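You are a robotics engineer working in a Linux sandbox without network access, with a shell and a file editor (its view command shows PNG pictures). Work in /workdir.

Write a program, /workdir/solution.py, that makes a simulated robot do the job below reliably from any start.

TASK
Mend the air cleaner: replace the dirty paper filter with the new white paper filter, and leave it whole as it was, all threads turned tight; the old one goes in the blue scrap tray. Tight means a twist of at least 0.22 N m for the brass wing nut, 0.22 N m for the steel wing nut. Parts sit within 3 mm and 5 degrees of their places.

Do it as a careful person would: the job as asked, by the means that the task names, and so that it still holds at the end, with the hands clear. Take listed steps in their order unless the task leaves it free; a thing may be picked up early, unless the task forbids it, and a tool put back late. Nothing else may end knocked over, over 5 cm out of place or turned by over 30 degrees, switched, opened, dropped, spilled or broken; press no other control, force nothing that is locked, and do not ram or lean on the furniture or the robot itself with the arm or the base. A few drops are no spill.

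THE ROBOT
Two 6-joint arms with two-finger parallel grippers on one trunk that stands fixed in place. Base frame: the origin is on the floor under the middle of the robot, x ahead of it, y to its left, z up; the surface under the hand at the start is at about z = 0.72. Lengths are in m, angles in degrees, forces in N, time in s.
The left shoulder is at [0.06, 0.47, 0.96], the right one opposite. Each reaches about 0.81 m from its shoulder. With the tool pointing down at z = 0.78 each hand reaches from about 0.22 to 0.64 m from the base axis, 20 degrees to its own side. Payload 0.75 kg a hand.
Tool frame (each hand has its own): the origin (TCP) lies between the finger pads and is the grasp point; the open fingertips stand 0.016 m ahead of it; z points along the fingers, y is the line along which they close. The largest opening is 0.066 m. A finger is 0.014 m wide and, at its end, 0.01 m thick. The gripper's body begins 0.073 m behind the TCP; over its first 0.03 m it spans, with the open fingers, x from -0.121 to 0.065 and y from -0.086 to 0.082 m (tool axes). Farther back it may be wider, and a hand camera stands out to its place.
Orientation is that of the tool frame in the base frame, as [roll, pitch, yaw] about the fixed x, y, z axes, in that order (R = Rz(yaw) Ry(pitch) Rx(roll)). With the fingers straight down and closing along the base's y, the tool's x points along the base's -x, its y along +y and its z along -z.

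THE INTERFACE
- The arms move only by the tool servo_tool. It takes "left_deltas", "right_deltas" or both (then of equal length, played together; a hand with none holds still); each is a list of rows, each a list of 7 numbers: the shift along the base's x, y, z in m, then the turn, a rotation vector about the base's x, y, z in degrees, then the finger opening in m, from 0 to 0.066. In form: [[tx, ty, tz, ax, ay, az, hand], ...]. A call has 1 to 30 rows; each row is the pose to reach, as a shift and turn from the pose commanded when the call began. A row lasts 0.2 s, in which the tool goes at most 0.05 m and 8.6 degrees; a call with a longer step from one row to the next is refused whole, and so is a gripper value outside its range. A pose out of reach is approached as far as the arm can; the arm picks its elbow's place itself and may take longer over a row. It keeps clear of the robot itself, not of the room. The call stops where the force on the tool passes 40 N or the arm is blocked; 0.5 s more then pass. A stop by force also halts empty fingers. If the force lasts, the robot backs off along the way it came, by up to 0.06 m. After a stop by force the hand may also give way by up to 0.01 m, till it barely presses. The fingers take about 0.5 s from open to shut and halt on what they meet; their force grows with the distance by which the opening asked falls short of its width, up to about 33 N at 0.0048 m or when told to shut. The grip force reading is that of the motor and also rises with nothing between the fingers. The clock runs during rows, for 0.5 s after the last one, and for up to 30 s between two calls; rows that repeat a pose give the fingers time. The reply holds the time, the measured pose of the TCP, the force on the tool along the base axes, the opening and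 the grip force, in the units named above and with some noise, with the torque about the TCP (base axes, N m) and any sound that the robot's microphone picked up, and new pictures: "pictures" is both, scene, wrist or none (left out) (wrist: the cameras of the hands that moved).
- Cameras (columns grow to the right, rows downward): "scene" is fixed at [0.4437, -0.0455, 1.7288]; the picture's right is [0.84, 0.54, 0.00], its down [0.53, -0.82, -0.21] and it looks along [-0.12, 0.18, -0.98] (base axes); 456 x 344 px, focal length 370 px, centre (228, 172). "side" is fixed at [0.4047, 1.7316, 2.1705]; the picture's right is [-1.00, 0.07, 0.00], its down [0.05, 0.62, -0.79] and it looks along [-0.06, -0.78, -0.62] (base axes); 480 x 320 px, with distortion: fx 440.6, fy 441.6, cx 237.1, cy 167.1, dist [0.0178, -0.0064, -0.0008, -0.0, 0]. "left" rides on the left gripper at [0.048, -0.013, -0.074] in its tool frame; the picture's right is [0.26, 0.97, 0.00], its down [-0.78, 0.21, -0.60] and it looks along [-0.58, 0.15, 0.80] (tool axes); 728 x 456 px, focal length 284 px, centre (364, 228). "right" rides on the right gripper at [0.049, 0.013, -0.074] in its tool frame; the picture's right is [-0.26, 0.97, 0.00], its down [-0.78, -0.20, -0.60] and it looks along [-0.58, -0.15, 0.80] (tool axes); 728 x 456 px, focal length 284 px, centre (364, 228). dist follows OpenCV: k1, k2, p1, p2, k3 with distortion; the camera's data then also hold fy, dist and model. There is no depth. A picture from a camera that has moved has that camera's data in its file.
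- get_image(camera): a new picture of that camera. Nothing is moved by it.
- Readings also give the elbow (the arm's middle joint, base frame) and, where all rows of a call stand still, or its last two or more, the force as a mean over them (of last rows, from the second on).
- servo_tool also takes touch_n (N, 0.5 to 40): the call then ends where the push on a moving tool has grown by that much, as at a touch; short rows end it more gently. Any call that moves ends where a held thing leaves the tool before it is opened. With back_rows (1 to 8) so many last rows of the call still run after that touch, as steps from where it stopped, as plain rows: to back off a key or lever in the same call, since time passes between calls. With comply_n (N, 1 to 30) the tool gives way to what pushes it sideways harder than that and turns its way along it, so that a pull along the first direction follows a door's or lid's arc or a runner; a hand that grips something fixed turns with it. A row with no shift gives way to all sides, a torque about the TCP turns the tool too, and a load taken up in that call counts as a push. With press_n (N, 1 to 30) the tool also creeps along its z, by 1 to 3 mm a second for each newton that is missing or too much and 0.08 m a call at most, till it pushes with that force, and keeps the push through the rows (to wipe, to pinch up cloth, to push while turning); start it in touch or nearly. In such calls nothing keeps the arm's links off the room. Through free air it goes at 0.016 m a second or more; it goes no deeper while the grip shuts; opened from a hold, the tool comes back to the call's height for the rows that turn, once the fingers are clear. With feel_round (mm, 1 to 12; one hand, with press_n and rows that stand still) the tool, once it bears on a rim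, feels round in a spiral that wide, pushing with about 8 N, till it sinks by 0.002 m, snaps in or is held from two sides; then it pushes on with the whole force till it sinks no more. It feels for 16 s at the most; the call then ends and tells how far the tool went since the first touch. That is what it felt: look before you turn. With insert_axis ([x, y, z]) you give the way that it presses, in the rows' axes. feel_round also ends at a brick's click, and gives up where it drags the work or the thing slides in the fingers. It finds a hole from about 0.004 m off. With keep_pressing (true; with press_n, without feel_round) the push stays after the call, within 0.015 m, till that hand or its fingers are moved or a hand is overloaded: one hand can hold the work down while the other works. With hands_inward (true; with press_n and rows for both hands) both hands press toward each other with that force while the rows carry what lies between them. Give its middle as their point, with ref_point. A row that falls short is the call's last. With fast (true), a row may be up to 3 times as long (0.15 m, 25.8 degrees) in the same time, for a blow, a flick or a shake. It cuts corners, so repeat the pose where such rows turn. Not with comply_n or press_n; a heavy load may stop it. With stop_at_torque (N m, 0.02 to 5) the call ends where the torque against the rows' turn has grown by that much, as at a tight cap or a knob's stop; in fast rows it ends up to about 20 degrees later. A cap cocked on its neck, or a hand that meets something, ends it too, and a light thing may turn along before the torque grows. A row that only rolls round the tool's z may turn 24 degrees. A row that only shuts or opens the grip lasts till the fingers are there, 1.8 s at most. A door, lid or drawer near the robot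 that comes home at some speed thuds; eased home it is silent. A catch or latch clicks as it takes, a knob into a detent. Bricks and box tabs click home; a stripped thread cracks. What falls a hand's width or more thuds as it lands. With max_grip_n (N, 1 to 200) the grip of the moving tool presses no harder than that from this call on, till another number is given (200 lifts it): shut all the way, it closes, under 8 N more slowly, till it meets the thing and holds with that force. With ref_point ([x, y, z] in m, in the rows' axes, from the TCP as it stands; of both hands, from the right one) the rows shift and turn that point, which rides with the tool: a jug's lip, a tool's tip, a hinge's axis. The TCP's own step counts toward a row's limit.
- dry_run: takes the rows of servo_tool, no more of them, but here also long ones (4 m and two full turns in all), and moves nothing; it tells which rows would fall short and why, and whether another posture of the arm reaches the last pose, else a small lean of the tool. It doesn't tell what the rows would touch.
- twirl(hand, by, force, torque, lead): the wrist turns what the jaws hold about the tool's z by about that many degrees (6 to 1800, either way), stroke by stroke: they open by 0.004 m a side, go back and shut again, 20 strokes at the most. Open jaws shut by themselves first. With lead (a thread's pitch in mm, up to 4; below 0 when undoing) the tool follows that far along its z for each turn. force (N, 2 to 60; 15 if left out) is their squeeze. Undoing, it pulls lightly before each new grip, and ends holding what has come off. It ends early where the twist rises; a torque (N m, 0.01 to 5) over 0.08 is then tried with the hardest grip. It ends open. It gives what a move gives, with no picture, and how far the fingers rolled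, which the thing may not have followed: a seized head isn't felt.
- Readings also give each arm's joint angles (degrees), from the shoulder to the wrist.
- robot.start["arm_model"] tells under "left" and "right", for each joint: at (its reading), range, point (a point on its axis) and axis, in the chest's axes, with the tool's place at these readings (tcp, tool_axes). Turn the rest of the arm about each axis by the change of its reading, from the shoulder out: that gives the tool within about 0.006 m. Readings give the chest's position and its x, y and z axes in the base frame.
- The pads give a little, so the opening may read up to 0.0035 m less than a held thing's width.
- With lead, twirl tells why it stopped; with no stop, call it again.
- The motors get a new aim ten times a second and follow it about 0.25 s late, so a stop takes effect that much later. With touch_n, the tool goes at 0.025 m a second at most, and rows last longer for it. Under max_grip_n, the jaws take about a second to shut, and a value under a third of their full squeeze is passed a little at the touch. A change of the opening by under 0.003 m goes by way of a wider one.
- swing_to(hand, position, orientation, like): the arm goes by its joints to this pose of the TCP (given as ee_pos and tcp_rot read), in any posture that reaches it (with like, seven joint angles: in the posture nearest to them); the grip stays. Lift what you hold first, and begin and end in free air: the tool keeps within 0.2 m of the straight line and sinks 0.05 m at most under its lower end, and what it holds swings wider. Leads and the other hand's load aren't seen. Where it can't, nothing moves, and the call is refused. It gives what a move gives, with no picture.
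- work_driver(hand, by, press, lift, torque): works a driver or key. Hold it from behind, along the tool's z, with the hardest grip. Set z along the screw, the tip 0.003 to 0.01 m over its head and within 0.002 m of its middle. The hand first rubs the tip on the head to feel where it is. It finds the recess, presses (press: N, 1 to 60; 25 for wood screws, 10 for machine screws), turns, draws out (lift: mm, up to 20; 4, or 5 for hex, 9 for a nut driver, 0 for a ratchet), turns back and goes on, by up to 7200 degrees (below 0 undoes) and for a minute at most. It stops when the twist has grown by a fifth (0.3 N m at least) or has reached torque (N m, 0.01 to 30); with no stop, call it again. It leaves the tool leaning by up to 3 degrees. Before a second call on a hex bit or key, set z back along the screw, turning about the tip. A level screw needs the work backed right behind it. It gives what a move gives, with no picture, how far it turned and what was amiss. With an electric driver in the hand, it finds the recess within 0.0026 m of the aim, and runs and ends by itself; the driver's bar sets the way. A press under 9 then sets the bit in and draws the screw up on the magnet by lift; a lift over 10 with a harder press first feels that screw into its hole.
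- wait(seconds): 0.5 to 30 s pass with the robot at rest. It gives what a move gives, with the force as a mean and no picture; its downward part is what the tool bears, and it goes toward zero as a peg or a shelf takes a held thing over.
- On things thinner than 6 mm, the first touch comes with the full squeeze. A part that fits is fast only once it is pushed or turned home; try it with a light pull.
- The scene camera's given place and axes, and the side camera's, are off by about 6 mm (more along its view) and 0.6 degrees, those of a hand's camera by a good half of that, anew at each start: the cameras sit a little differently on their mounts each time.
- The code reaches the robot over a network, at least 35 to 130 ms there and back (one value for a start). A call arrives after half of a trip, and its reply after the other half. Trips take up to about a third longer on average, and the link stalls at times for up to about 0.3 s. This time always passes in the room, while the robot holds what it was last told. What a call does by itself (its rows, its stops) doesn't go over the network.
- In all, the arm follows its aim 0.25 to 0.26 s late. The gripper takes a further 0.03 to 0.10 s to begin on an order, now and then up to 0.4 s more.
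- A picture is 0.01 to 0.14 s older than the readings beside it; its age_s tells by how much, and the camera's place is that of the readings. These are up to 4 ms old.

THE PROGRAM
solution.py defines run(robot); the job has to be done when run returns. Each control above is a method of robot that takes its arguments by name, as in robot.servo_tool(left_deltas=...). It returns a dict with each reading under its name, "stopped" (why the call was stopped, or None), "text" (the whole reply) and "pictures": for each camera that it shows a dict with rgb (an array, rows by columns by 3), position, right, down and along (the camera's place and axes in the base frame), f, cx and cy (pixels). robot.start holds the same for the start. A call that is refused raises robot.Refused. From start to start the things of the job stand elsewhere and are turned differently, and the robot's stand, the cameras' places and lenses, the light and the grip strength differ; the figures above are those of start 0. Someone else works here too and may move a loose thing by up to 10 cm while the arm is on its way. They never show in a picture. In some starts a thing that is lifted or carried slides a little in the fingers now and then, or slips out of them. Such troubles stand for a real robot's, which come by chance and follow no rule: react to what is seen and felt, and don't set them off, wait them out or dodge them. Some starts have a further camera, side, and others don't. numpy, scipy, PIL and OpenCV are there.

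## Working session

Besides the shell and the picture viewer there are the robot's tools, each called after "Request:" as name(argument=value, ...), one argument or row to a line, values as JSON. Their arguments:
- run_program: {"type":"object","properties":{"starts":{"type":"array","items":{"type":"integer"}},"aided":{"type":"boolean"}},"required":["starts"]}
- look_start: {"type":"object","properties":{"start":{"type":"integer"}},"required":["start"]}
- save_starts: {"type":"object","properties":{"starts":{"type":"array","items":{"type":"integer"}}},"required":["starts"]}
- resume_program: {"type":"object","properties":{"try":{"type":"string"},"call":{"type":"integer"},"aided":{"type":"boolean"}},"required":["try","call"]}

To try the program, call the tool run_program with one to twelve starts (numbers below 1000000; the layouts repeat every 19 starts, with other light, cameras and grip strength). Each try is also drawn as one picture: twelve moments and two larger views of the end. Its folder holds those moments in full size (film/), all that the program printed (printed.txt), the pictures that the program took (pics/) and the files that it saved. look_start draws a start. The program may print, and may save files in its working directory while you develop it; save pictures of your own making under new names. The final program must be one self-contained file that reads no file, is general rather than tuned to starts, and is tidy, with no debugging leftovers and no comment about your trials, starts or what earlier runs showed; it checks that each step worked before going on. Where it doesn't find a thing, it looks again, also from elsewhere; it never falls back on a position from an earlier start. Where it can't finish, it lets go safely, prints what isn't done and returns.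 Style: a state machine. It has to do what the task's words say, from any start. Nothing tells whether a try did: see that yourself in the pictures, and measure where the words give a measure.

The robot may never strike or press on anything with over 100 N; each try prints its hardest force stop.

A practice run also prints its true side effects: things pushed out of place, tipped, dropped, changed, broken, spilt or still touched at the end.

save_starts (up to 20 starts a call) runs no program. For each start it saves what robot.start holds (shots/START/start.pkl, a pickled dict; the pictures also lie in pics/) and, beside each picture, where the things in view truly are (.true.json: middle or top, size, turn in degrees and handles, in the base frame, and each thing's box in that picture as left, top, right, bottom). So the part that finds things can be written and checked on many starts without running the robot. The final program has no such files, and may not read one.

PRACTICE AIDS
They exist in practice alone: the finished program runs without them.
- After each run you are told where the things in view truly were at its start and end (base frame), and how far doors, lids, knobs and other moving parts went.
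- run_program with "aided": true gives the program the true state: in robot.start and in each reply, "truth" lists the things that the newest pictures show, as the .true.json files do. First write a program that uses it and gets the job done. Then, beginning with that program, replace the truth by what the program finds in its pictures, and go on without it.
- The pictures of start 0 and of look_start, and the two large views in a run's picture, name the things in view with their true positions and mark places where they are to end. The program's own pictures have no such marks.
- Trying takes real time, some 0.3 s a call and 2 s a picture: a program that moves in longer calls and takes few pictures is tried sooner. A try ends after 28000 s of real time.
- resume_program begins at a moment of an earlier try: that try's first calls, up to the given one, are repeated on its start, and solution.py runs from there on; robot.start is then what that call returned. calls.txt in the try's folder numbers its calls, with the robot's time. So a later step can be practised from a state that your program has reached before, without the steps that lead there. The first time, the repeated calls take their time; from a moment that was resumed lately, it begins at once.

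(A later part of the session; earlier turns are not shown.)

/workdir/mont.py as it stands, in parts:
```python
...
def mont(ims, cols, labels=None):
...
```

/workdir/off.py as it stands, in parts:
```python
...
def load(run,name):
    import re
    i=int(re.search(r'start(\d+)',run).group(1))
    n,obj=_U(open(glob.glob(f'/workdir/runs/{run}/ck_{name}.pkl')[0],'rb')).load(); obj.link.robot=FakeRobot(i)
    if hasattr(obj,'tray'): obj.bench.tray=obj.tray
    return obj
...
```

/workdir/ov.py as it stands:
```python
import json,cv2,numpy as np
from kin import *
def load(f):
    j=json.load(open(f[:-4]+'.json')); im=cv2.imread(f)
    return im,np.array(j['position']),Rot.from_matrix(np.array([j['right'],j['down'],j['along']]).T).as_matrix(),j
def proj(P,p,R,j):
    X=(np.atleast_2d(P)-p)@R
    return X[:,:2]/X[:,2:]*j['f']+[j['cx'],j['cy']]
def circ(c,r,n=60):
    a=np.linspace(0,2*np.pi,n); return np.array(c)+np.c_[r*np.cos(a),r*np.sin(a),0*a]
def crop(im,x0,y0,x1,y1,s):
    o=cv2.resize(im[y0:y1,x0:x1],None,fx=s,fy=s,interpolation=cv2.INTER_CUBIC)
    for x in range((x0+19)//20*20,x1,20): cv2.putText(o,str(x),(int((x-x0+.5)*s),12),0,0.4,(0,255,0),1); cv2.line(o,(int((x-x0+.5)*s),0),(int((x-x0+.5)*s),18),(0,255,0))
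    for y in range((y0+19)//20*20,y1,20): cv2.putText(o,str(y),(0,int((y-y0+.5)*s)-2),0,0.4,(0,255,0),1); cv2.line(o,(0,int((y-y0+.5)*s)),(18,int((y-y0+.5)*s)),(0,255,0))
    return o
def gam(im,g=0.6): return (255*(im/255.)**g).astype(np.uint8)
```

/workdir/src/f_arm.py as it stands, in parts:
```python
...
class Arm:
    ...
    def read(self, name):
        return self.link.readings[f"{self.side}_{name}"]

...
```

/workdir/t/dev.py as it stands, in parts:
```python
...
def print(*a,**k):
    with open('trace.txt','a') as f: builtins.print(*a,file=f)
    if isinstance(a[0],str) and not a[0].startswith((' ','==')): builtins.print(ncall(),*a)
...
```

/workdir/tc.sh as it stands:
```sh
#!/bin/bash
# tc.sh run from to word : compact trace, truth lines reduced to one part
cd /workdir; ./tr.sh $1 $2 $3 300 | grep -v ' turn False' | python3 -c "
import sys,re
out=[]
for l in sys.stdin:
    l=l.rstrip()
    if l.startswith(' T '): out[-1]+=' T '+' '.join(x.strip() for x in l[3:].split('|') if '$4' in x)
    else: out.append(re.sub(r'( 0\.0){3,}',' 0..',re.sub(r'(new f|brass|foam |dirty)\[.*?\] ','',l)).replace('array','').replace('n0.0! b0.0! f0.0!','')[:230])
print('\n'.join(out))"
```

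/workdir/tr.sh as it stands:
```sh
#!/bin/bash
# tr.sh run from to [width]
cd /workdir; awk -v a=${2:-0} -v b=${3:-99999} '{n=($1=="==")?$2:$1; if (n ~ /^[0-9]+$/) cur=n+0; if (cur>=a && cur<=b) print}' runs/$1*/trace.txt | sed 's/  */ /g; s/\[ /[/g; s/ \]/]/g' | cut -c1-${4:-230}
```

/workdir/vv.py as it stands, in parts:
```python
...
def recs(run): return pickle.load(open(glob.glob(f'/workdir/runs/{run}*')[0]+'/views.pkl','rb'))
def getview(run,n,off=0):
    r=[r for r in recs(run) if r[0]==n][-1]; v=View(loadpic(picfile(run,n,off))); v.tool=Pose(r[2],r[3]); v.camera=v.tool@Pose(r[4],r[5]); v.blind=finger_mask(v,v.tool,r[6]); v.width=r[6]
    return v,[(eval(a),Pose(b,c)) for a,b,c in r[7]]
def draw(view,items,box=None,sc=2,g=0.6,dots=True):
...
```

```bash
cd /workdir && python3 vv.py 051_start2 56,59,61,111,113,136 3 100,0,660,456 1 && cat src/b_view.py
```

```text
# ---------------------------------------------------------------- pictures

SKIN = 0.0002
NO_SHIFT = np.zeros((1, 3))


class View:
    """A picture with its camera's pose. `blind` marks the pixels covered by the robot's own fingers,
    and `screen` is whatever else is known to stand in the way."""

    def __init__(self, picture):
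        self.rgb = np.ascontiguousarray(picture["rgb"][:, :, :3]).astype(np.uint8)
        axes = np.array([picture["right"], picture["down"], picture["along"]], float).T
        self.camera = Pose(picture["position"], Rotation.from_matrix(axes).as_matrix())
        self.focal = np.array([picture["f"], picture.get("fy", picture["f"])], float)
        self.centre = np.array([picture["cx"], picture["cy"]], float) - 0.5
        self.soft = cv2.GaussianBlur(self.rgb.astype(np.float32), (0, 0), 0.7)
        self.blind = np.zeros(self.rgb.shape[:2], np.uint8)
        self.screen = Shape()
        self._slopes = {}

    def behind(self, shape, pose):
        view = copy.copy(self)
        view.screen = self.screen + shape.placed(pose)
        return view

    def project(self, points):
        local = (points - self.camera.pos) @ self.camera.rot
        return local[..., :2] / np.maximum(local[..., 2:], 1e-3) * self.focal + self.centre

    def clear(self, pixels, margin=3):
        rows, cols = self.blind.shape
        x, y = np.round(pixels[..., 0]).astype(int), np.round(pixels[..., 1]).astype(int)
        inside = (x >= margin) & (x < cols - margin) & (y >= margin) & (y < rows - margin)
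        return inside & (self.blind[np.clip(y, 0, rows - 1), np.clip(x, 0, cols - 1)] == 0)

    def sample(self, pixels, image=None):
        """Values at a two-dimensional array of pixels."""
        return cv2.remap(self.soft if image is None else image, pixels.astype(np.float32), None, cv2.INTER_LINEAR,
                         borderMode=cv2.BORDER_REPLICATE)

    def shows(self, points, colour):
        """Which of a two-dimensional array of points lie on pixels of a colour."""
        return colour(*np.moveaxis(self.sample(self.project(points)), -1, 0))

    def share(self, points, shifts, colour):
        """For each shift of some points, the share of those in view that have a colour."""
        def of_batch(batch):
            moved = points + batch[:, None]
            hidden = self.screen.hides(moved.reshape(-1, 3), self.camera.pos).reshape(len(batch), -1)
            seen = self.clear(self.project(moved), 0) & ~hidden
            return (self.shows(moved, colour) & seen).sum(1) / np.maximum(seen.sum(1), 3)
        return in_batches(of_batch, shifts, 4000)

    def edge_field(self, blur):
        """Edge directions as doubled-angle vectors, of length near 1 at any clear edge."""
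        if blur not in self._slopes:
            tone = cv2.GaussianBlur(np.log(self.soft + 30), (0, 0), 0.6)
            gx, gy = (cv2.Sobel(tone, cv2.CV_32F, *d, scale=1 / 8) for d in ((1, 0), (0, 1)))
            field = np.dstack([(gx * gx - gy * gy).mean(2), 2 * (gx * gy).mean(2)])
            size = np.linalg.norm(field, axis=2, keepdims=True)
            field = field / (size + 0.06 ** 2) * (self.blind == 0)[:, :, None]
            self._slopes[blur] = cv2.GaussianBlur(field.astype(np.float32), (0, 0), blur)
        return self._slopes[blur]


class Tube:
    """An upright cylinder, with a bore if one is given. `shows` names the edges that stand out."""

    def __init__(self, radius, low, high, bore=0.0, shows="top foot sides bore"):
        self.radius, self.low, self.high, self.bore, self.shows = radius, low, high, bore, shows.split()

    def edges(self, eye):
        """Points on the edges as seen from the eye, and the edges' directions."""
        rings = {"top": (self.radius, self.high), "foot": (self.radius, self.low),
                 "bore": (self.bore, self.high), "depth": (self.bore, self.low)}
        edges = [circle(*rings[name]) for name in self.shows if name in rings and rings[name][0] > 0]
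        distance = np.hypot(*eye[:2])
        if "sides" in self.shows and distance > 1.1 * self.radius:
            for side in (-1, 1):
                angle = np.arctan2(eye[1], eye[0]) + side * np.arccos(self.radius / distance)
                foot = self.radius * np.array([np.cos(angle), np.sin(angle), 0])
                edges.append(line(foot + UP * self.low, foot + UP * self.high))
        return edges

    def hides(self, points, eye):
        ray = eye - points
        rise = np.where(np.abs(ray[:, 2]) < 1e-9, 1e-9, ray[:, 2])
        ends = np.sort(np.clip((np.array([[self.low + SKIN], [self.high - SKIN]]) - points[:, 2]) / rise, 0, 1), axis=0)
        nearest = -(points[:, :2] * ray[:, :2]).sum(1) / np.maximum((ray[:, :2] ** 2).sum(1), 1e-12)
        shares = np.vstack([ends, np.clip(nearest, *ends)])
        gaps = np.linalg.norm(points[:, :2] + shares[:, :, None] * ray[:, :2], axis=2)
        margin = np.where(shares * np.linalg.norm(ray, axis=1) > 0.012, 0.0008, -SKIN)
        in_bore = np.all(gaps[:2] < self.bore - margin[:2], axis=0) & (self.bore > 0)
        return (ends[1] > ends[0]) & (gaps[2] < self.radius + margin[2]) & ~in_bore


class Dome:
    """A rounded shoulder, given as rings of (radius, height). Only its outline stands out."""

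    def __init__(self, *rings):
        self.radii, self.heights = np.array(rings).T

    def edges(self, eye):
        out, along = circle(1.0, 0)
        beyond, over = (out @ eye)[:, None] - self.radii[:-1], eye[2] - self.heights
        bands = beyond * np.diff(self.heights) > over[:-1] * np.diff(self.radii)
        facing = np.pad(bands, ((0, 0), (1, 1)), constant_values=(over[0] < 0, over[-1] > 0))
        at, ring = np.nonzero(np.diff(facing))
        return [(out[at] * self.radii[ring, None] + UP * self.heights[ring, None], along[at])]

    def hides(self, points, eye):
        return np.any([Tube(radius - 2 * SKIN, self.heights[0], height).hides(points, eye)
                       for radius, height in zip(self.radii[1:], self.heights[1:])], axis=0)


class Slab:
    """A convex polygon, its corners in counter-clockwise order, drawn out between two heights."""

    def __init__(self, corners, low, high):
        corners = np.asarray(corners, float)
        self.bottom, self.top = (np.column_stack([corners, np.full(len(corners), z)]) for z in (low, high))
        self.normals = np.vstack([unit(np.cross(np.roll(self.top, -1, 0) - self.top, UP)), UP, -UP])
        self.offsets = np.r_[(self.normals[:-2] * self.top).sum(1), high, -low]

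    def edges(self, eye):
        """Points on the slab's outline as seen from the eye, and the outline's directions."""
        *sides, top, bottom = self.normals @ eye > self.offsets
        edges = []
        for i, side in enumerate(sides):
            for face, corners in ((top, self.top), (bottom, self.bottom)):
                if face != side:
                    edges.append(line(corners[i], corners[(i + 1) % len(sides)]))
            if side != sides[i - 1]:
                edges.append(line(self.bottom[i], self.top[i]))
        return edges

    def hides(self, points, eye):
        outside = points @ self.normals.T - self.offsets + SKIN
        leaving = (eye - points) @ self.normals.T
        shares = -outside / np.where(np.abs(leaving) < 1e-12, 1e-12, leaving)
        return np.where(leaving < 0, shares, 0).max(1).clip(0) < np.where(leaving >= 0, shares, 1).min(1)


def line(a, b, count=None):
    count = count or int(np.clip(np.linalg.norm(b - a) / 0.0017, 2, 14))
    return a + (b - a) * ((np.arange(count) + 0.5) / count)[:, None], np.tile(unit(b - a), (count, 1))


def circle(radius, z, count=None):
    count = count or (16 if radius < 0.0055 else 32 if radius < 0.015 else 64)
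    angles = np.linspace(0, 2 * np.pi, count, endpoint=False)
    out = np.column_stack([np.cos(angles), np.sin(angles), 0 * angles])
    return out * radius + UP * z, np.cross(UP, out)


class Shape:
    """Named solids, each with its pose, that may hide each other."""

    def __init__(self, *pieces):
        self.pieces = [(name, solid, pose[0] if pose else Pose()) for name, solid, *pose in pieces]

    def __add__(self, other):
        return Shape(*self.pieces, *other.pieces)

    def placed(self, pose):
        return Shape(*[(name, solid, pose @ own) for name, solid, own in self.pieces])

    @property
    def names(self):
        return [name for name, _, _ in self.pieces]

    def edges(self, eye, names=None):
        edges = [(pose.at(points), along @ pose.rot.T)
                 for name, solid, pose in self.pieces if names is None or name in names
                 for points, along in solid.edges(pose.inverse().at(eye))]
        return [np.concatenate(column) for column in zip(*edges)]

    def hides(self, points, eye):
        hidden = np.zeros(len(points), bool)
        for _, solid, pose in self.pieces:
            hidden |= solid.hides(pose.inverse().at(points), pose.inverse().at(eye))
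        return hidden


def trace(view, shape, pose, parts=None):
    """A shape's visible edge points in the base frame, and their directions."""
    eye = pose.inverse().at(view.camera.pos)
    points, along = shape.edges(eye, parts)
    keep = ~shape.hides(points, eye) & ~view.screen.hides(pose.at(points), view.camera.pos)
    return pose.at(points[keep]), along[keep] @ pose.rot.T


def picture_normals(view, points, along):
    pixels = view.project(points)
    tangent = unit(view.project(points + along * 1e-4) - pixels)
    return pixels, tangent[..., ::-1] * [1, -1]


def nearest_edges(view, pixels, normals, reach):
    """For each pixel, the distance along its normal to the best edge, and that edge's clearness."""
    t = np.arange(-reach - 1, reach + 1.01, 0.5)
    line = pixels[:, None] + t[None, :, None] * normals[:, None]
    side = (normals[:, ::-1] * [1, -1])[:, None]
    profile = sum(view.sample(line + side * s) for s in (-1.2, 0, 1.2)) / 3
    slope = np.linalg.norm(profile[:, 2:] - profile[:, :-2], axis=2)
    before, here, after = slope[:, :-2], slope[:, 1:-1], slope[:, 2:]
    strength = here / (profile[:, 2:-2].mean(2) + 30)
    score = ((here >= before) & (here > after) & view.clear(line[:, 2:-2], 1)) * strength / (strength + 0.1)
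    k = np.argmax(score * np.exp(-0.5 * (t[2:-2] / (0.8 * reach)) ** 2), axis=1)
    pick = np.arange(len(k)), k
    bend = np.minimum(before[pick] - 2 * here[pick] + after[pick], -1e-6)
    offset = t[2:-2][k] + 0.5 * np.clip(0.5 * (before[pick] - after[pick]) / bend, -1, 1)
    return offset, np.clip(score[pick] * 3 - 0.25, 0, 1)


def fit(view, shape, pose, pivot, shift_sd, turn_sd, reaches=(5, 3, 2, 2), parts=None, prior=None):
    """Moves a shape onto the picture's edges. The spreads (m, degrees; one value or one for each of
    the shape's own axes) say how far it may stray from the prior pose. Returns the pose and its
    support: the share of its points that lie on an edge."""
    prior = prior or pose
    spread = np.r_[np.broadcast_to(shift_sd, 3), np.radians(np.broadcast_to(turn_sd, 3))] + 1e-7
    support = 0.0
    for reach in reaches:
        points, along = trace(view, shape, pose, parts)
        pixels, normals = picture_normals(view, points, along)
        seen = view.clear(pixels)
        if seen.sum() < 6:
            return pose, 0.0
        points, pixels, normals = points[seen], pixels[seen], normals[seen]
        offset, clearness = nearest_edges(view, pixels, normals, reach)
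        arm = points - pose.at(pivot)
        motions = list(prior.rot.T) + [np.cross(axis, arm) for axis in prior.rot.T]
        slopes = np.column_stack([((view.project(points + m * 1e-5) - pixels) * normals).sum(1) * 1e5
                                  for m in motions])
        strayed = np.r_[(pose.at(pivot) - prior.at(pivot)) @ prior.rot,
                        turn_vector(pose.rot @ prior.rot.T) @ prior.rot]
        step = np.zeros(6)
        for width in np.geomspace(reach, max(0.6, reach / 4), 5):
            weight = clearness / (1 + ((offset - slopes @ step) / width) ** 2) ** 2
            step = np.linalg.solve((slopes.T * weight) @ slopes + np.diag(spread ** -2.0),
                                   (slopes.T * weight) @ offset - strayed / spread ** 2)
        pose = pose.turned(turn(prior.rot @ step[3:]), pose.at(pivot)).shifted(prior.rot @ step[:3])
        support = float(np.mean((np.abs(offset - slopes @ step) < 1.0) & (clearness > 0.2)))
    return pose, support


def best_of(fits, enough=0.88):
    """The best of a series of (pose, support), which is broken off at one that is good enough."""
    best = None, 0.0
    for pose, support in fits:
        if support > best[1]:
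            best = pose, support
        if support > enough:
            break
    return best


def found(fits, least=0.6, enough=0.8):
    """The pose of the best of some fits, or None if it has less than the least support."""
    pose, support = best_of(fits, enough)
    return pose if support > least else None


def agreement(view, points, along, blur):
    """How well sets of edge points (sets, points, 3) lie along the picture's edges, one score a set."""
    pixels, normals = picture_normals(view, points, along)
    doubled = np.stack([normals[..., 0] ** 2 - normals[..., 1] ** 2, 2 * normals[..., 0] * normals[..., 1]], -1)
    return ((view.sample(pixels, view.edge_field(blur)) * doubled).sum(-1) * view.clear(pixels, 0)).mean(1)


def grid(*axes):
    return np.stack(np.meshgrid(*axes, indexing="ij"), -1).reshape(-1, len(axes))


def span(half, step):
    count = int(np.ceil(half / step))
    return np.arange(-count, count + 1) * step


def best_shifts(view, shape, pose, shifts, parts=None, blur=1.5):
    """The shape at each of the shifts, best first, with its score."""
    points, along = trace(view, shape, pose, parts)
    if len(points) == 0:
        return shifts, np.zeros(len(shifts))
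    scores = in_batches(lambda batch: agreement(view, points + batch[:, None], along, blur), shifts, 300)
    order = np.argsort(-scores)
    return shifts[order], scores[order]


def likely_poses(view, shape, pose, shifts, apart, parts=None, count=3):
    """The few shifts of a pose in which a shape lies best on the picture's edges, some way apart."""
    ranked = best_shifts(view, shape, pose, shifts, parts)[0]
    for _ in range(count):
        if len(ranked):
            yield pose.shifted(ranked[0])
            ranked = ranked[np.linalg.norm(ranked - ranked[0], axis=1) > apart]


def sight_shifts(view, point, across, depth, depth_step=0.004):
    """A grid of shifts across and along the line of sight to a point, about two pixels apart."""
    sight = point - view.camera.pos
    step = 2.0 * np.linalg.norm(sight) / view.focal[0]
    axes = tilt_onto(view.camera.axis, sight) @ view.camera.rot
    return grid(span(across, step), span(across, step), span(depth, depth_step)) @ axes.T


def best_turn(view, shape, pose, pivot, degrees, parts, blur=1.5):
    """The pose, turned about the pivot by up to so many degrees, in which the parts fit best."""
    points, along = trace(view, shape, pose, parts)
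    if len(points) == 0:
        return pose
    centre = pose.at(pivot)
    vectors = np.radians(grid(span(degrees, 0.7), span(degrees, 0.7), span(degrees, 1.5))) @ pose.rot.T
    turns = Rotation.from_rotvec(vectors).as_matrix().transpose(0, 2, 1)
    arms = points - centre
    scores = in_batches(lambda batch: agreement(view, arms @ batch + centre, along @ batch, blur), turns, 300)
    return pose.turned(turns[np.argmax(scores)].T, centre)
```

View /workdir/tmp/a.png

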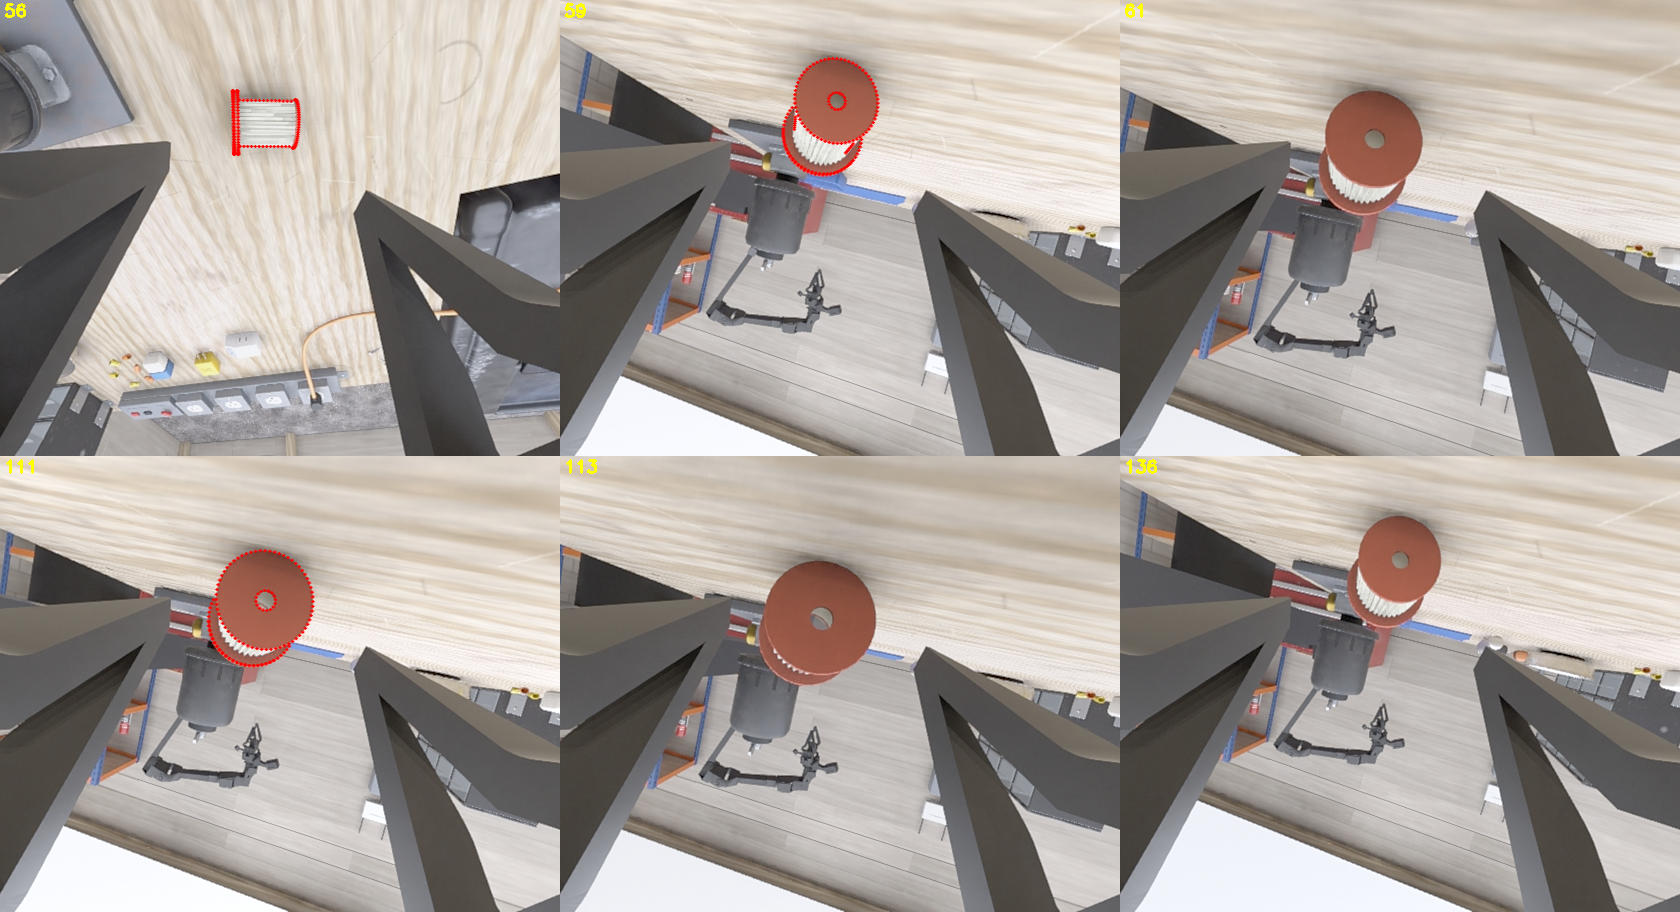

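```bash
cd /workdir && cat off.py; python3 - <<'EOF'
exec(open('/workdir/vv.py').read().split("if __name__")[0])
for n,p in ((59,(395,85)),(61,(375,120)),(113,(380,140)),(136,(395,85))):
    v,_=getview('051_start2',n); print(n,v.soft[p[1],p[0]])
EOF
for s in 0 4 17; do echo; echo start $s; ./tc.sh 051_start$s 30 900 white | grep "loose\|search\|bench\|plan\|^[A-Z]" | grep -v "None$" | sed 's/| base.*//' | cut -c1-170 | head -48; done
```

```text
# offline environment: src + harness
import glob,sys
exec(''.join(open(f).read() for f in sorted(glob.glob('/workdir/src/*.py'))))
exec(open('/workdir/devh.py').read())
class FakeRobot:
    Refused=RuntimeError
    def __init__(s,i): s.start=pickle.load(open(f'/workdir/shots/{i%19}/start.pkl','rb'))
def load(run,name):
    import re
    i=int(re.search(r'start(\d+)',run).group(1))
    n,obj=_U(open(glob.glob(f'/workdir/runs/{run}/ck_{name}.pkl')[0],'rb')).load(); obj.link.robot=FakeRobot(i)
    if hasattr(obj,'tray'): obj.bench.tray=obj.tray
    return obj
def bench_pic(job,sc=2,marks=()):
    b=job.bench; im=np.zeros((*b.bare.shape,3),np.uint8)
    im[b.heights>0.03]=(200,100,0); im[b.heights>0.05]=(90,90,90); im[b.heights>0.2]=(0,0,200); im[b.bare]=(120,200,230); im[b.bare&(b.heights>0)]=(80,150,170)
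    im=cv2.resize(im,None,fx=sc,fy=sc,interpolation=cv2.INTER_NEAREST)
    def px(p): return (int((p[1]-b.YS[0])/b.CELL*sc+sc/2),int((p[0]-b.XS[0])/b.CELL*sc+sc/2))
    cv2.circle(im,px(job.cleaner.pose.pos),int(0.045/b.CELL*sc),(255,255,255),1)
    cv2.polylines(im,[np.array([px(p) for p in b.tray.at(np.c_[oblong(.064,.054),np.zeros(4)])])],True,(0,255,0),1)
    for p,P in b.standing.items(): cv2.circle(im,px(P.pos),int(p.radius/b.CELL*sc),(0,128,255),1)
    for p,r,c in marks: cv2.circle(im,px(p),max(1,int(r/b.CELL*sc)),c,-1 if r<0.004 else 1)
    return im[::-1,::-1].copy()
59 [110.6398  45.482   32.1313]
61 [90.9577 36.9348 24.7159]
113 [88.7126 36.1243 24.0503]
136 [100.7158  41.7238  28.9886]

start 0
CYCLE new filter 0 ok in 17 calls
 57 loose left at [568.1 93.6 720.] (([585.7, 78.2, 748.7]), ([0.07, -0.97, 0.25])) 0.54 0.64 0.43 0.52 0.41 0.58 0.42
 59 loose left at [580. 150. 720.] (([577.9, 76.6, 745.8]), ([-0.15, 0.98, -0.11])) 0.74 0.7 0.49 0.55 0.5 0.5 0.42 0.47
 74 search new filter TROUBLE T white [573 108] z-11 t96 
SURVEY: the new filter is not to be seen
 90 loose left at [569. 95.1 720.] (([585.3, 75.4, 734.9]), ([-0.16, 0.98, -0.09])) 0.84 0.57 0.44 0.51 0.52
 92 loose left at [580. 150. 720.] (([580.8, 75.6, 736.3]), ([-0.16, 0.99, -0.04])) 0.8 0.58 0.6 0.55 0.56 0.53 0.48 0.54
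 96 search new filter (([585.3, 75.4, 734.9]), ([-0.16, 0.98, -0.09]), -82) T white [573 108] z-11 t96 
 plan left lean 50 take -77 [0.5853 0.0754 0.7379] slanting leave 119 [0.4 0.22 0.72]
 98 bench (([572.6, 75.7, 744.1]), -82) [-0.15 0.99 -0.09] 0.81 T white [573 108] z-11 t96 
 100 bench TROUBLE 0.47 0.44 T white [573 108] z-11 t96 
PICK_UP: the new filter is not where it was
 118 loose left at [568.7 96.2 720.] (([579. , 73.5, 734.8]), ([-0.15, 0.98, -0.1])) 0.65 0.55 0.47 0.48 0.44 0.52 0.38
 129 search new filter TROUBLE T white [573 108] z-11 t96 
SURVEY: the new filter is not to be seen
 147 loose left at [569.1 95.1 720.] (([582.7, 76.6, 736.7]), ([-0.16, 0.99, -0.02])) 0.71 0.61 0.44 0.51 0.51 0.54
 149 loose left at [580. 150. 720.] (([577.7, 77. , 746.1]), ([-0.14, 0.98, -0.11])) 0.71 0.71 0.54 0.57 0.52 0.55 0.49 0.49
 162 search new filter TROUBLE T white [573 108] z-11 t96 
SURVEY: the new filter is not to be seen
 180 loose left at [566. 93.2 720.] (([583.9, 77.5, 735.1]), ([-0.16, 0.99, -0.01])) 0.68 0.58 0.46 0.54 0.51 0.57 0.45
 182 loose left at [580. 150. 720.] (([580.1, 75.8, 737.]), ([-0.17, 0.99, -0.04])) 0.78 0.57 0.72 0.52 0.58 0.48 0.53 0.5
 184 loose left at [601.9 122.5 720.] (([579.9, 80.2, 745.5]), ([-0.15, 0.98, -0.09])) 0.77 0.56 0.72 0.65 0.44 0.68 0.46 0.48
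 188 search new filter (([580.1, 75.8, 737.]), ([-0.17, 0.99, -0.04]), -82) T white [573 108] z-11 t96 
 191 bench (([571.3, 74.3, 744.7]), -81) [-0.15 0.98 -0.09] 0.86 T white [573 108] z-11 t96 
 193 bench (([572.4, 74.5, 745.]), -81) [-0.15 0.98 -0.09] 0.86 T white [573 108] z-11 t96 
 195 bench TROUBLE T white [573 108] z-11 t96 
PICK_UP: the new filter is not where it was
 213 loose left at [566. 93.2 720.] (([585.2, 75.9, 734.9]), ([-0.15, 0.98, -0.09])) 0.82 0.58 0.54 0.49 0.45
 215 loose left at [580. 150. 720.] (([581. , 75.9, 737.]), ([-0.16, 0.99, -0.04])) 0.76 0.61 0.5 0.5 0.58 0.52 0.54 0.55
 217 loose left at [602.8 121.1 720.] (([577.5, 77.1, 734.3]), ([-0.14, 0.99, -0.03])) 0.6 0.59 0.46 0.44 0.44 0.54 0.51 0.35
 221 search new filter (([585.2, 75.9, 734.9]), ([-0.15, 0.98, -0.09]), -82) T white [573 108] z-11 t96 
 plan left lean -70 take 98 [0.5852 0.0759 0.7379] slanting leave -83 [0.55 0.085 0.72]
 224 bench (([574.1, 78. , 741.8]), 9) [-0.13 0.99 -0.02] 0.59 0.63 0.55 0.54 0.63 0.47 T white [573 108] z-11 t96 
 226 bench (([575. , 77.4, 745.8]), 10) [-0.13 0.99 -0.02] 0.69 0.37 0.44 T white [573 108] z-11 t96 
 228 bench (([574.4, 76.7, 739.5]), 16) [-0.15 0.98 -0.09] 0.65 0.75 0.49 0.47 0.53 0.74 T white [573 108] z-11 t96 
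 230 bench TROUBLE 0.58 0.44 T white [573 108] z-11 t96 
PICK_UP: the new filter is not where it was
 250 loose left at [566.3 92.6 720.] (([580.8, 78.4, 746.9]), ([-0.16, 0.98, -0.08])) 0.87
 250 search new filter (([580.8, 78.4, 746.9]), ([-0.16, 0.98, -0.08]), -82) T white [573 108] z-11 t96 
 253 bench (([571.5, 74.2, 744.9]), -81) [-0.15 0.98 -0.1] 0.88 T white [573 108] z-11 t96 
 255 bench (([571.9, 74.5, 745.2]), -81) [-0.15 0.98 -0.1] 0.89 T white [573 108] z-11 t96 
 257 bench TROUBLE 0.48 T white [573 108] z-11 t96 
PICK_UP: the new filter is not where it was
 277 loose left at [566.8 95.1 720.] (([583.3, 75.9, 735.9]), ([-0.16, 0.99, -0.02])) 0.69 0.69 0.42 0.5 0.53 0.44 0.43 0.45
 279 loose left at [601.9 122.5 720.] (([581. , 76.5, 736.5]), ([-0.15, 0.99, -0.03])) 0.81 0.6 0.67 0.51 0.42 0.47 0.49 0.46
 283 search new filter (([581. , 76.5, 736.5]), ([-0.15, 0.99, -0.03]), -82) T white [573 108] z-11 t96 
 286 bench (([571. , 73.9, 745.3]), -82) [-0.15 0.98 -0.1] 0.91 T white [573 108] z-11 t96 
 288 bench (([571.8, 73.9, 745.7]), -82) [-0.15 0.98 -0.1] 0.89 T white [573 108] z-11 t96 

start 4
CYCLE new filter 0 ok in 21 calls
 90 search new filter TROUBLE T white [466 292] z-17 t96 
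SURVEY: the new filter is not to be seen
 116 loose left at [356.4 275.6 720.] (([446.7, 271.7, 742.1]), ([0.03, 0.99, -0.11])) 0.81 0.54
 118 loose left at [465.4 294.3 720.] (([468.3, 266.3, 748.5]), ([0.01, 0.99, -0.13])) 0.92
 118 search new filter (([468.3, 266.3, 748.5]), ([0.01, 0.99, -0.13]), -92) T white [466 292] z-17 t96 
 121 bench TROUBLE T white [466 292] z-17 t96 
PICK_UP: the new filter is not where it was
 149 loose left at [356.2 275.5 720.] (([449.6, 276.6, 742.8]), ([0.01, 1. , 0.06])) 0.65 0.46
 151 loose left at [465.5 294.1 720.] (([468.1, 266.4, 748.6]), ([0.01, 0.99, -0.13])) 0.94
 151 search new filter (([468.1, 266.4, 748.6]), ([0.01, 0.99, -0.13]), -92) T white [466 292] z-17 t96 
 154 bench (([479.8, 259.2, 758.1]), -92) [0.01 0.99 -0.11] 0.88 T white [466 292] z-17 t96 
 156 bench TROUBLE T white [466 292] z-17 t96 
PICK_UP: the new filter is not where it was
 186 loose left at [356.1 275.7 720.] (([446.6, 276.7, 743.4]), ([0.02, 1. , 0.04])) 0.64 0.53
 205 search new filter TROUBLE T white [466 292] z-17 t96 
SURVEY: the new filter is not to be seen
 223 loose left at [356.1 276. 720.] (([447.4, 272.5, 747.8]), ([0.03, 0.99, -0.11])) 0.8
 231 loose left at [467.2 295.2 720.] (([468.9, 265.7, 748.2]), ([0.01, 0.99, -0.14])) 0.91
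 231 search new filter (([468.9, 265.7, 748.2]), ([0.01, 0.99, -0.14]), -92) T white [466 292] z-17 t96 
 234 bench (([480. , 259.3, 758.8]), -92) [0.01 0.99 -0.11] 0.88 T white [466 292] z-17 t96 
 236 bench TROUBLE T white [466 292] z-17 t96 
PICK_UP: the new filter is not where it was
 258 loose left at [356.6 275.9 720.] (([448.8, 272.5, 743.8]), ([0.03, 0.99, -0.1])) 0.85
 260 loose left at [464.6 294.8 720.] (([468.2, 266.4, 747.9]), ([0.01, 0.99, -0.13])) 0.93
 260 search new filter (([468.2, 266.4, 747.9]), ([0.01, 0.99, -0.13]), -92) T white [466 292] z-17 t96 
 263 bench TROUBLE 0.58 0.59 T white [466 292] z-17 t96 
PICK_UP: the new filter is not where it was
 294 loose left at [467.3 295.4 720.] (([469.1, 266.1, 747.9]), ([0.01, 0.99, -0.13])) 0.92
 294 search new filter (([469.1, 266.1, 747.9]), ([0.01, 0.99, -0.13]), -92) T white [466 292] z-17 t96 
 297 bench (([480.2, 257.6, 757.6]), -174) [-0.06 1. 0.03] 0.61 0.59 T white [466 292] z-17 t96 
 299 bench TROUBLE T white [466 292] z-17 t96 
PICK_UP: the new filter is not where it was
 319 loose left at [356.4 276.3 720.] (([448.3, 272.4, 744.9]), ([0.04, 0.99, -0.11])) 0.86
 319 search new filter (([448.3, 272.4, 744.9]), ([0.04, 0.99, -0.11]), -93) T white [466 292] z-17 t96 
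 322 bench TROUBLE T white [466 292] z-17 t96 
PICK_UP: the new filter is not where it was
 350 loose left at [356.6 275.9 720.] (([447.1, 272.9, 748.1]), ([0.04, 0.99, -0.11])) 0.82
 352 loose left at [466.7 294.9 720.] (([469. , 266.4, 748.2]), ([0.01, 0.99, -0.13])) 0.91
 352 search new filter (([469. , 266.4, 748.2]), ([0.01, 0.99, -0.13]), -92) T white [466 292] z-17 t96 
 355 bench (([480. , 256.6, 757.8]), -174) [-0.06 1. 0.03] 0.63 T white [466 292] z-17 t96 
 357 bench TROUBLE T white [466 292] z-17 t96 
PICK_UP: the new filter is not where it was
CYCLE new filter 1 FAILED in 319 calls

start 17
CYCLE new filter 0 ok in 17 calls
 69 loose right at [339.4 230.7 720.] (([422.7, 201.9, 746.2]), ([-0.09, 1. , 0.01])) 0.52 0.54 0.62 0.44 0.51 0.44 0.74
 71 search new filter TROUBLE T white [466 262] z-18 t96 
SURVEY: the new filter is not to be seen
 102 loose right at [340. 231.5 720.] (([438. , 226.3, 749.9]), ([-0.3 , 0.92, 0.25])) 0.66 0.59 0.34 0.43 0.64 0.41 0.55 0.0
 104 search new filter TROUBLE T white [466 262] z-18 t96 
SURVEY: the new filter is not to be seen
 135 loose right at [340. 231.5 720.] (([423.3, 202.6, 747.]), ([-0.11, 0.99, 0.01])) 0.69 0.57 0.52 0.75 0.35 0.51 0.62 0.39
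 137 search new filter TROUBLE T white [466 262] z-18 t96 
SURVEY: the new filter is not to be seen
 166 loose right at [338.5 231.3 720.] (([443.1, 229.3, 743.6]), ([-0.32, 0.92, 0.22])) 0.75 0.66 0.46 0.74 0.59 0.46
 168 search new filter TROUBLE T white [466 262] z-18 t96 
SURVEY: the new filter is not to be seen
 197 loose right at [340.5 231.8 720.] (([424.9, 205.1, 746.]), ([-0.11, 0.99, -0.01])) 0.59 0.63 0.63 0.6 0.83 0.84 0.42 0.62
 199 search new filter (([424.9, 205.1, 746.]), ([-0.11, 0.99, -0.01]), -78) T white [466 262] z-18 t96 
 204 bench TROUBLE T white [466 262] z-18 t96 
PICK_UP: the new filter is not where it was
 229 loose right at [340.5 231.8 720.] (([423.8, 202.6, 748.7]), ([-0.1 , 0.99, -0.04])) 0.61 0.6 0.5 0.73 0.65 0.88
 229 search new filter (([423.8, 202.6, 748.7]), ([-0.1 , 0.99, -0.04]), -81) T white [466 262] z-18 t96 
 234 bench TROUBLE T white [466 262] z-18 t96 
PICK_UP: the new filter is not where it was
 267 loose right at [339.4 230.7 720.] (([423.7, 204. , 746.6]), ([-0.1 , 1. , -0.02])) 0.48 0.72 0.45 0.47 0.53 0.72 0.0
 269 search new filter TROUBLE T white [466 262] z-18 t96 
SURVEY: the new filter is not to be seen
 300 loose right at [339.7 231.3 720.] (([434.3, 210.7, 749.]), ([-0.63, 0.77, -0.08])) 0.73 0.61 0.58 0.54 0.63 0.45 0.92
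 300 search new filter (([434.3, 210.7, 749.]), ([-0.63, 0.77, -0.08]), -49) T white [466 262] z-18 t96 
 305 bench TROUBLE T white [466 262] z-18 t96 
PICK_UP: the new filter is not where it was
 338 loose right at [339. 231.4 720.] (([427.9, 197.3, 750.4]), ([-0.18, 0.98, -0.09])) 0.62 0.44 0.68 0.0 0.82 0.62 0.53
 340 search new filter (([427.9, 197.3, 750.4]), ([-0.18, 0.98, -0.09]), -81) T white [466 262] z-18 t96 
 plan left lean -70 take 113 [0.4279 0.1973 0.7534] slanting leave -70 [0.55 0.055 0.72]
 345 bench TROUBLE T white [466 262] z-18 t96 
PICK_UP: the new filter is not where it was
CYCLE new filter 1 FAILED in 311 calls
```

```bash
cd /workdir && python3 - <<'EOF'
exec(open('/workdir/vv.py').read().split("if __name__")[0])
L=pickle.load(open('runs/051_start0/log.pkl','rb'))
print([t for t in L[58][2]['truth'] if 'white' in t['name']])
ims=[];lab=[]
for run,ns in (('051_start0',(57,59,100,195,224,230)),('051_start4',(82,84,86,88,121,156))):
    have=[r[0] for r in recs(run)]
    for n in ns:
        if n not in have: print(run,n,'missing'); continue
        ims.append(draw(*getview(run,n),(130,0,600,400),0.9,g=0.8)); lab.append(f'{run[4:]} {n}')
cv2.imwrite('tmp/a.png',mont(ims,4,lab))
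EOF
./tc.sh 051_start4 60 92 white | grep loose | cut -c1-120;  ./tc.sh 051_start17 40 72 white | grep loose | cut -c1-120; ./tc.sh 051_start0 544 700 white | grep "loose\|search\|==" | cut -c1-160 | head -40
```

```text
[{'name': 'white paper filter', 'centre': [0.573, 0.108, 0.746], 'size': [0.058, 0.058, 0.06], 'yaw': -20.0, 'tilt': 96, 'foot_top_z': [0.709, 0.783]}]
051_start4 82 missing
051_start4 88 missing
 60 loose left at [203.1 48.8 720.] None
 62 loose left at [210.9 5.9 720.] None
 66 loose right at [217. -36. 720.] None
 68 loose right at [213.3 -77.5 720.] None
 72 loose left at [361.6 56.5 718.8] None
 76 loose right at [211.3 72.5 720.] None
 78 loose right at [203.1 48.8 720.] None
 80 loose right at [210.9 5.9 720.] None
 84 loose left at [217. -36. 720.] None
 86 loose left at [213.3 -77.5 720.] None
 90 loose right at [361.6 56.5 718.8] None
 54 loose left at [339.4 230.7 720.] None
 58 loose right at [222.5 -625. 720.] None
 60 loose right at [187.5 -625. 720.] None
 64 loose left at [410.6 2. 715.7] None
 69 loose right at [339.4 230.7 720.] (([422.7, 201.9, 746.2]), ([-0.09, 1. , 0.01])) 0.52 0.54 0.62 0.44 0.51 0.44 0.74
 71 loose right at [410.6 2. 715.7] None
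== 547 RECOVER new filter sim 1168 real 1740
== 551 SURVEY new filter sim 1172 real 1745
 567 loose left at [268. 91. 720.] None
 569 loose left at [323.4 234.9 720.] (([349.5, 237.9, 747.1]), ([-0.97, 0.19, -0.11])) 0.78 0.71 0.55 0.42 0.58 0.52 0.51
 571 loose left at [299.4 268. 720.] (([348.6, 236.4, 746.2]), ([-0.97, 0.2 , -0.12])) 0.81 0.62 0.58 0.49 0.47 0.53 0.47 0.49
 573 loose left at [395.1 328.1 720.] (([345. , 241.2, 748.]), ([-0.97, 0.19, -0.12])) 0.89
 573 search new filter (([345. , 241.2, 748.]), ([-0.97, 0.19, -0.12]), -15) T white [318 245] z-13 t96 | base [0.405, 0.05] y-90.0
== 573 CHOOSE new filter sim 1221 real 1825
== 573 PICK_UP new filter sim 1221 real 1829
== 590 SET_DOWN new filter sim 1246 real 1867
== 609 SURVEY new filter sim 1290 real 1926
 623 loose left at [266.7 91.7 720.] None
 625 loose left at [550.7 123.5 720.] (([564.6, 100.8, 735.6]), ([-0.26, 0.96, -0.02])) 0.72 0.54 0.53 0.42 0.41 0.51 0.46 0.43
 627 loose left at [394.6 328.5 720.] None
 629 loose left at [402. 50.8 717.9] None
 634 loose right at [266.7 91.7 720.] None
 636 loose right at [550.7 123.5 720.] None
 638 loose right at [402. 50.8 717.9] None
 638 search new filter TROUBLE T white [553 132] z-12 t96 | base [0.405, 0.05] y-90.0
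== 638 RECOVER new filter sim 1352 real 2004
== 638 SURVEY new filter sim 1352 real 2004
 654 loose left at [268.3 89.2 720.] None
 656 loose left at [551.4 122.7 720.] (([564.6, 101. , 747.8]), ([0.1 , -0.97, 0.23])) 0.51 0.44 0.38 0.43 0.5 0.4 0.42
 658 loose left at [394.7 327.7 720.] None
 660 loose left at [401.9 50.8 717.2] None
 665 loose right at [268.3 89.2 720.] None
 667 loose right at [551.4 122.7 720.] None
 669 loose right at [401.9 50.8 717.2] None
 669 search new filter TROUBLE T white [553 132] z-12 t96 | base [0.405, 0.05] y-90.0
== 669 RECOVER new filter sim 1423 real 2096
== 669 SURVEY new filter sim 1423 real 2096
 685 loose left at [266.5 90.5 720.] None
 687 loose left at [551.2 122.6 720.] (([565.2, 107.5, 736.3]), ([0.22, -0.98, -0.02])) 0.45 0.43 0.5 0.45 0.44
 689 loose left at [395. 328.2 720.] None
 691 loose left at [402.1 52.2 717.4] None
 696 loose right at [266.5 90.5 720.] None
 698 loose right at [551.2 122.6 720.] None
 700 loose right at [402.1 52.2 717.4] None
 700 search new filter TROUBLE T white [553 132] z-12 t96 | base [0.405, 0.05] y-90.0
== 700 RECOVER new filter sim 1502 real 2203
```

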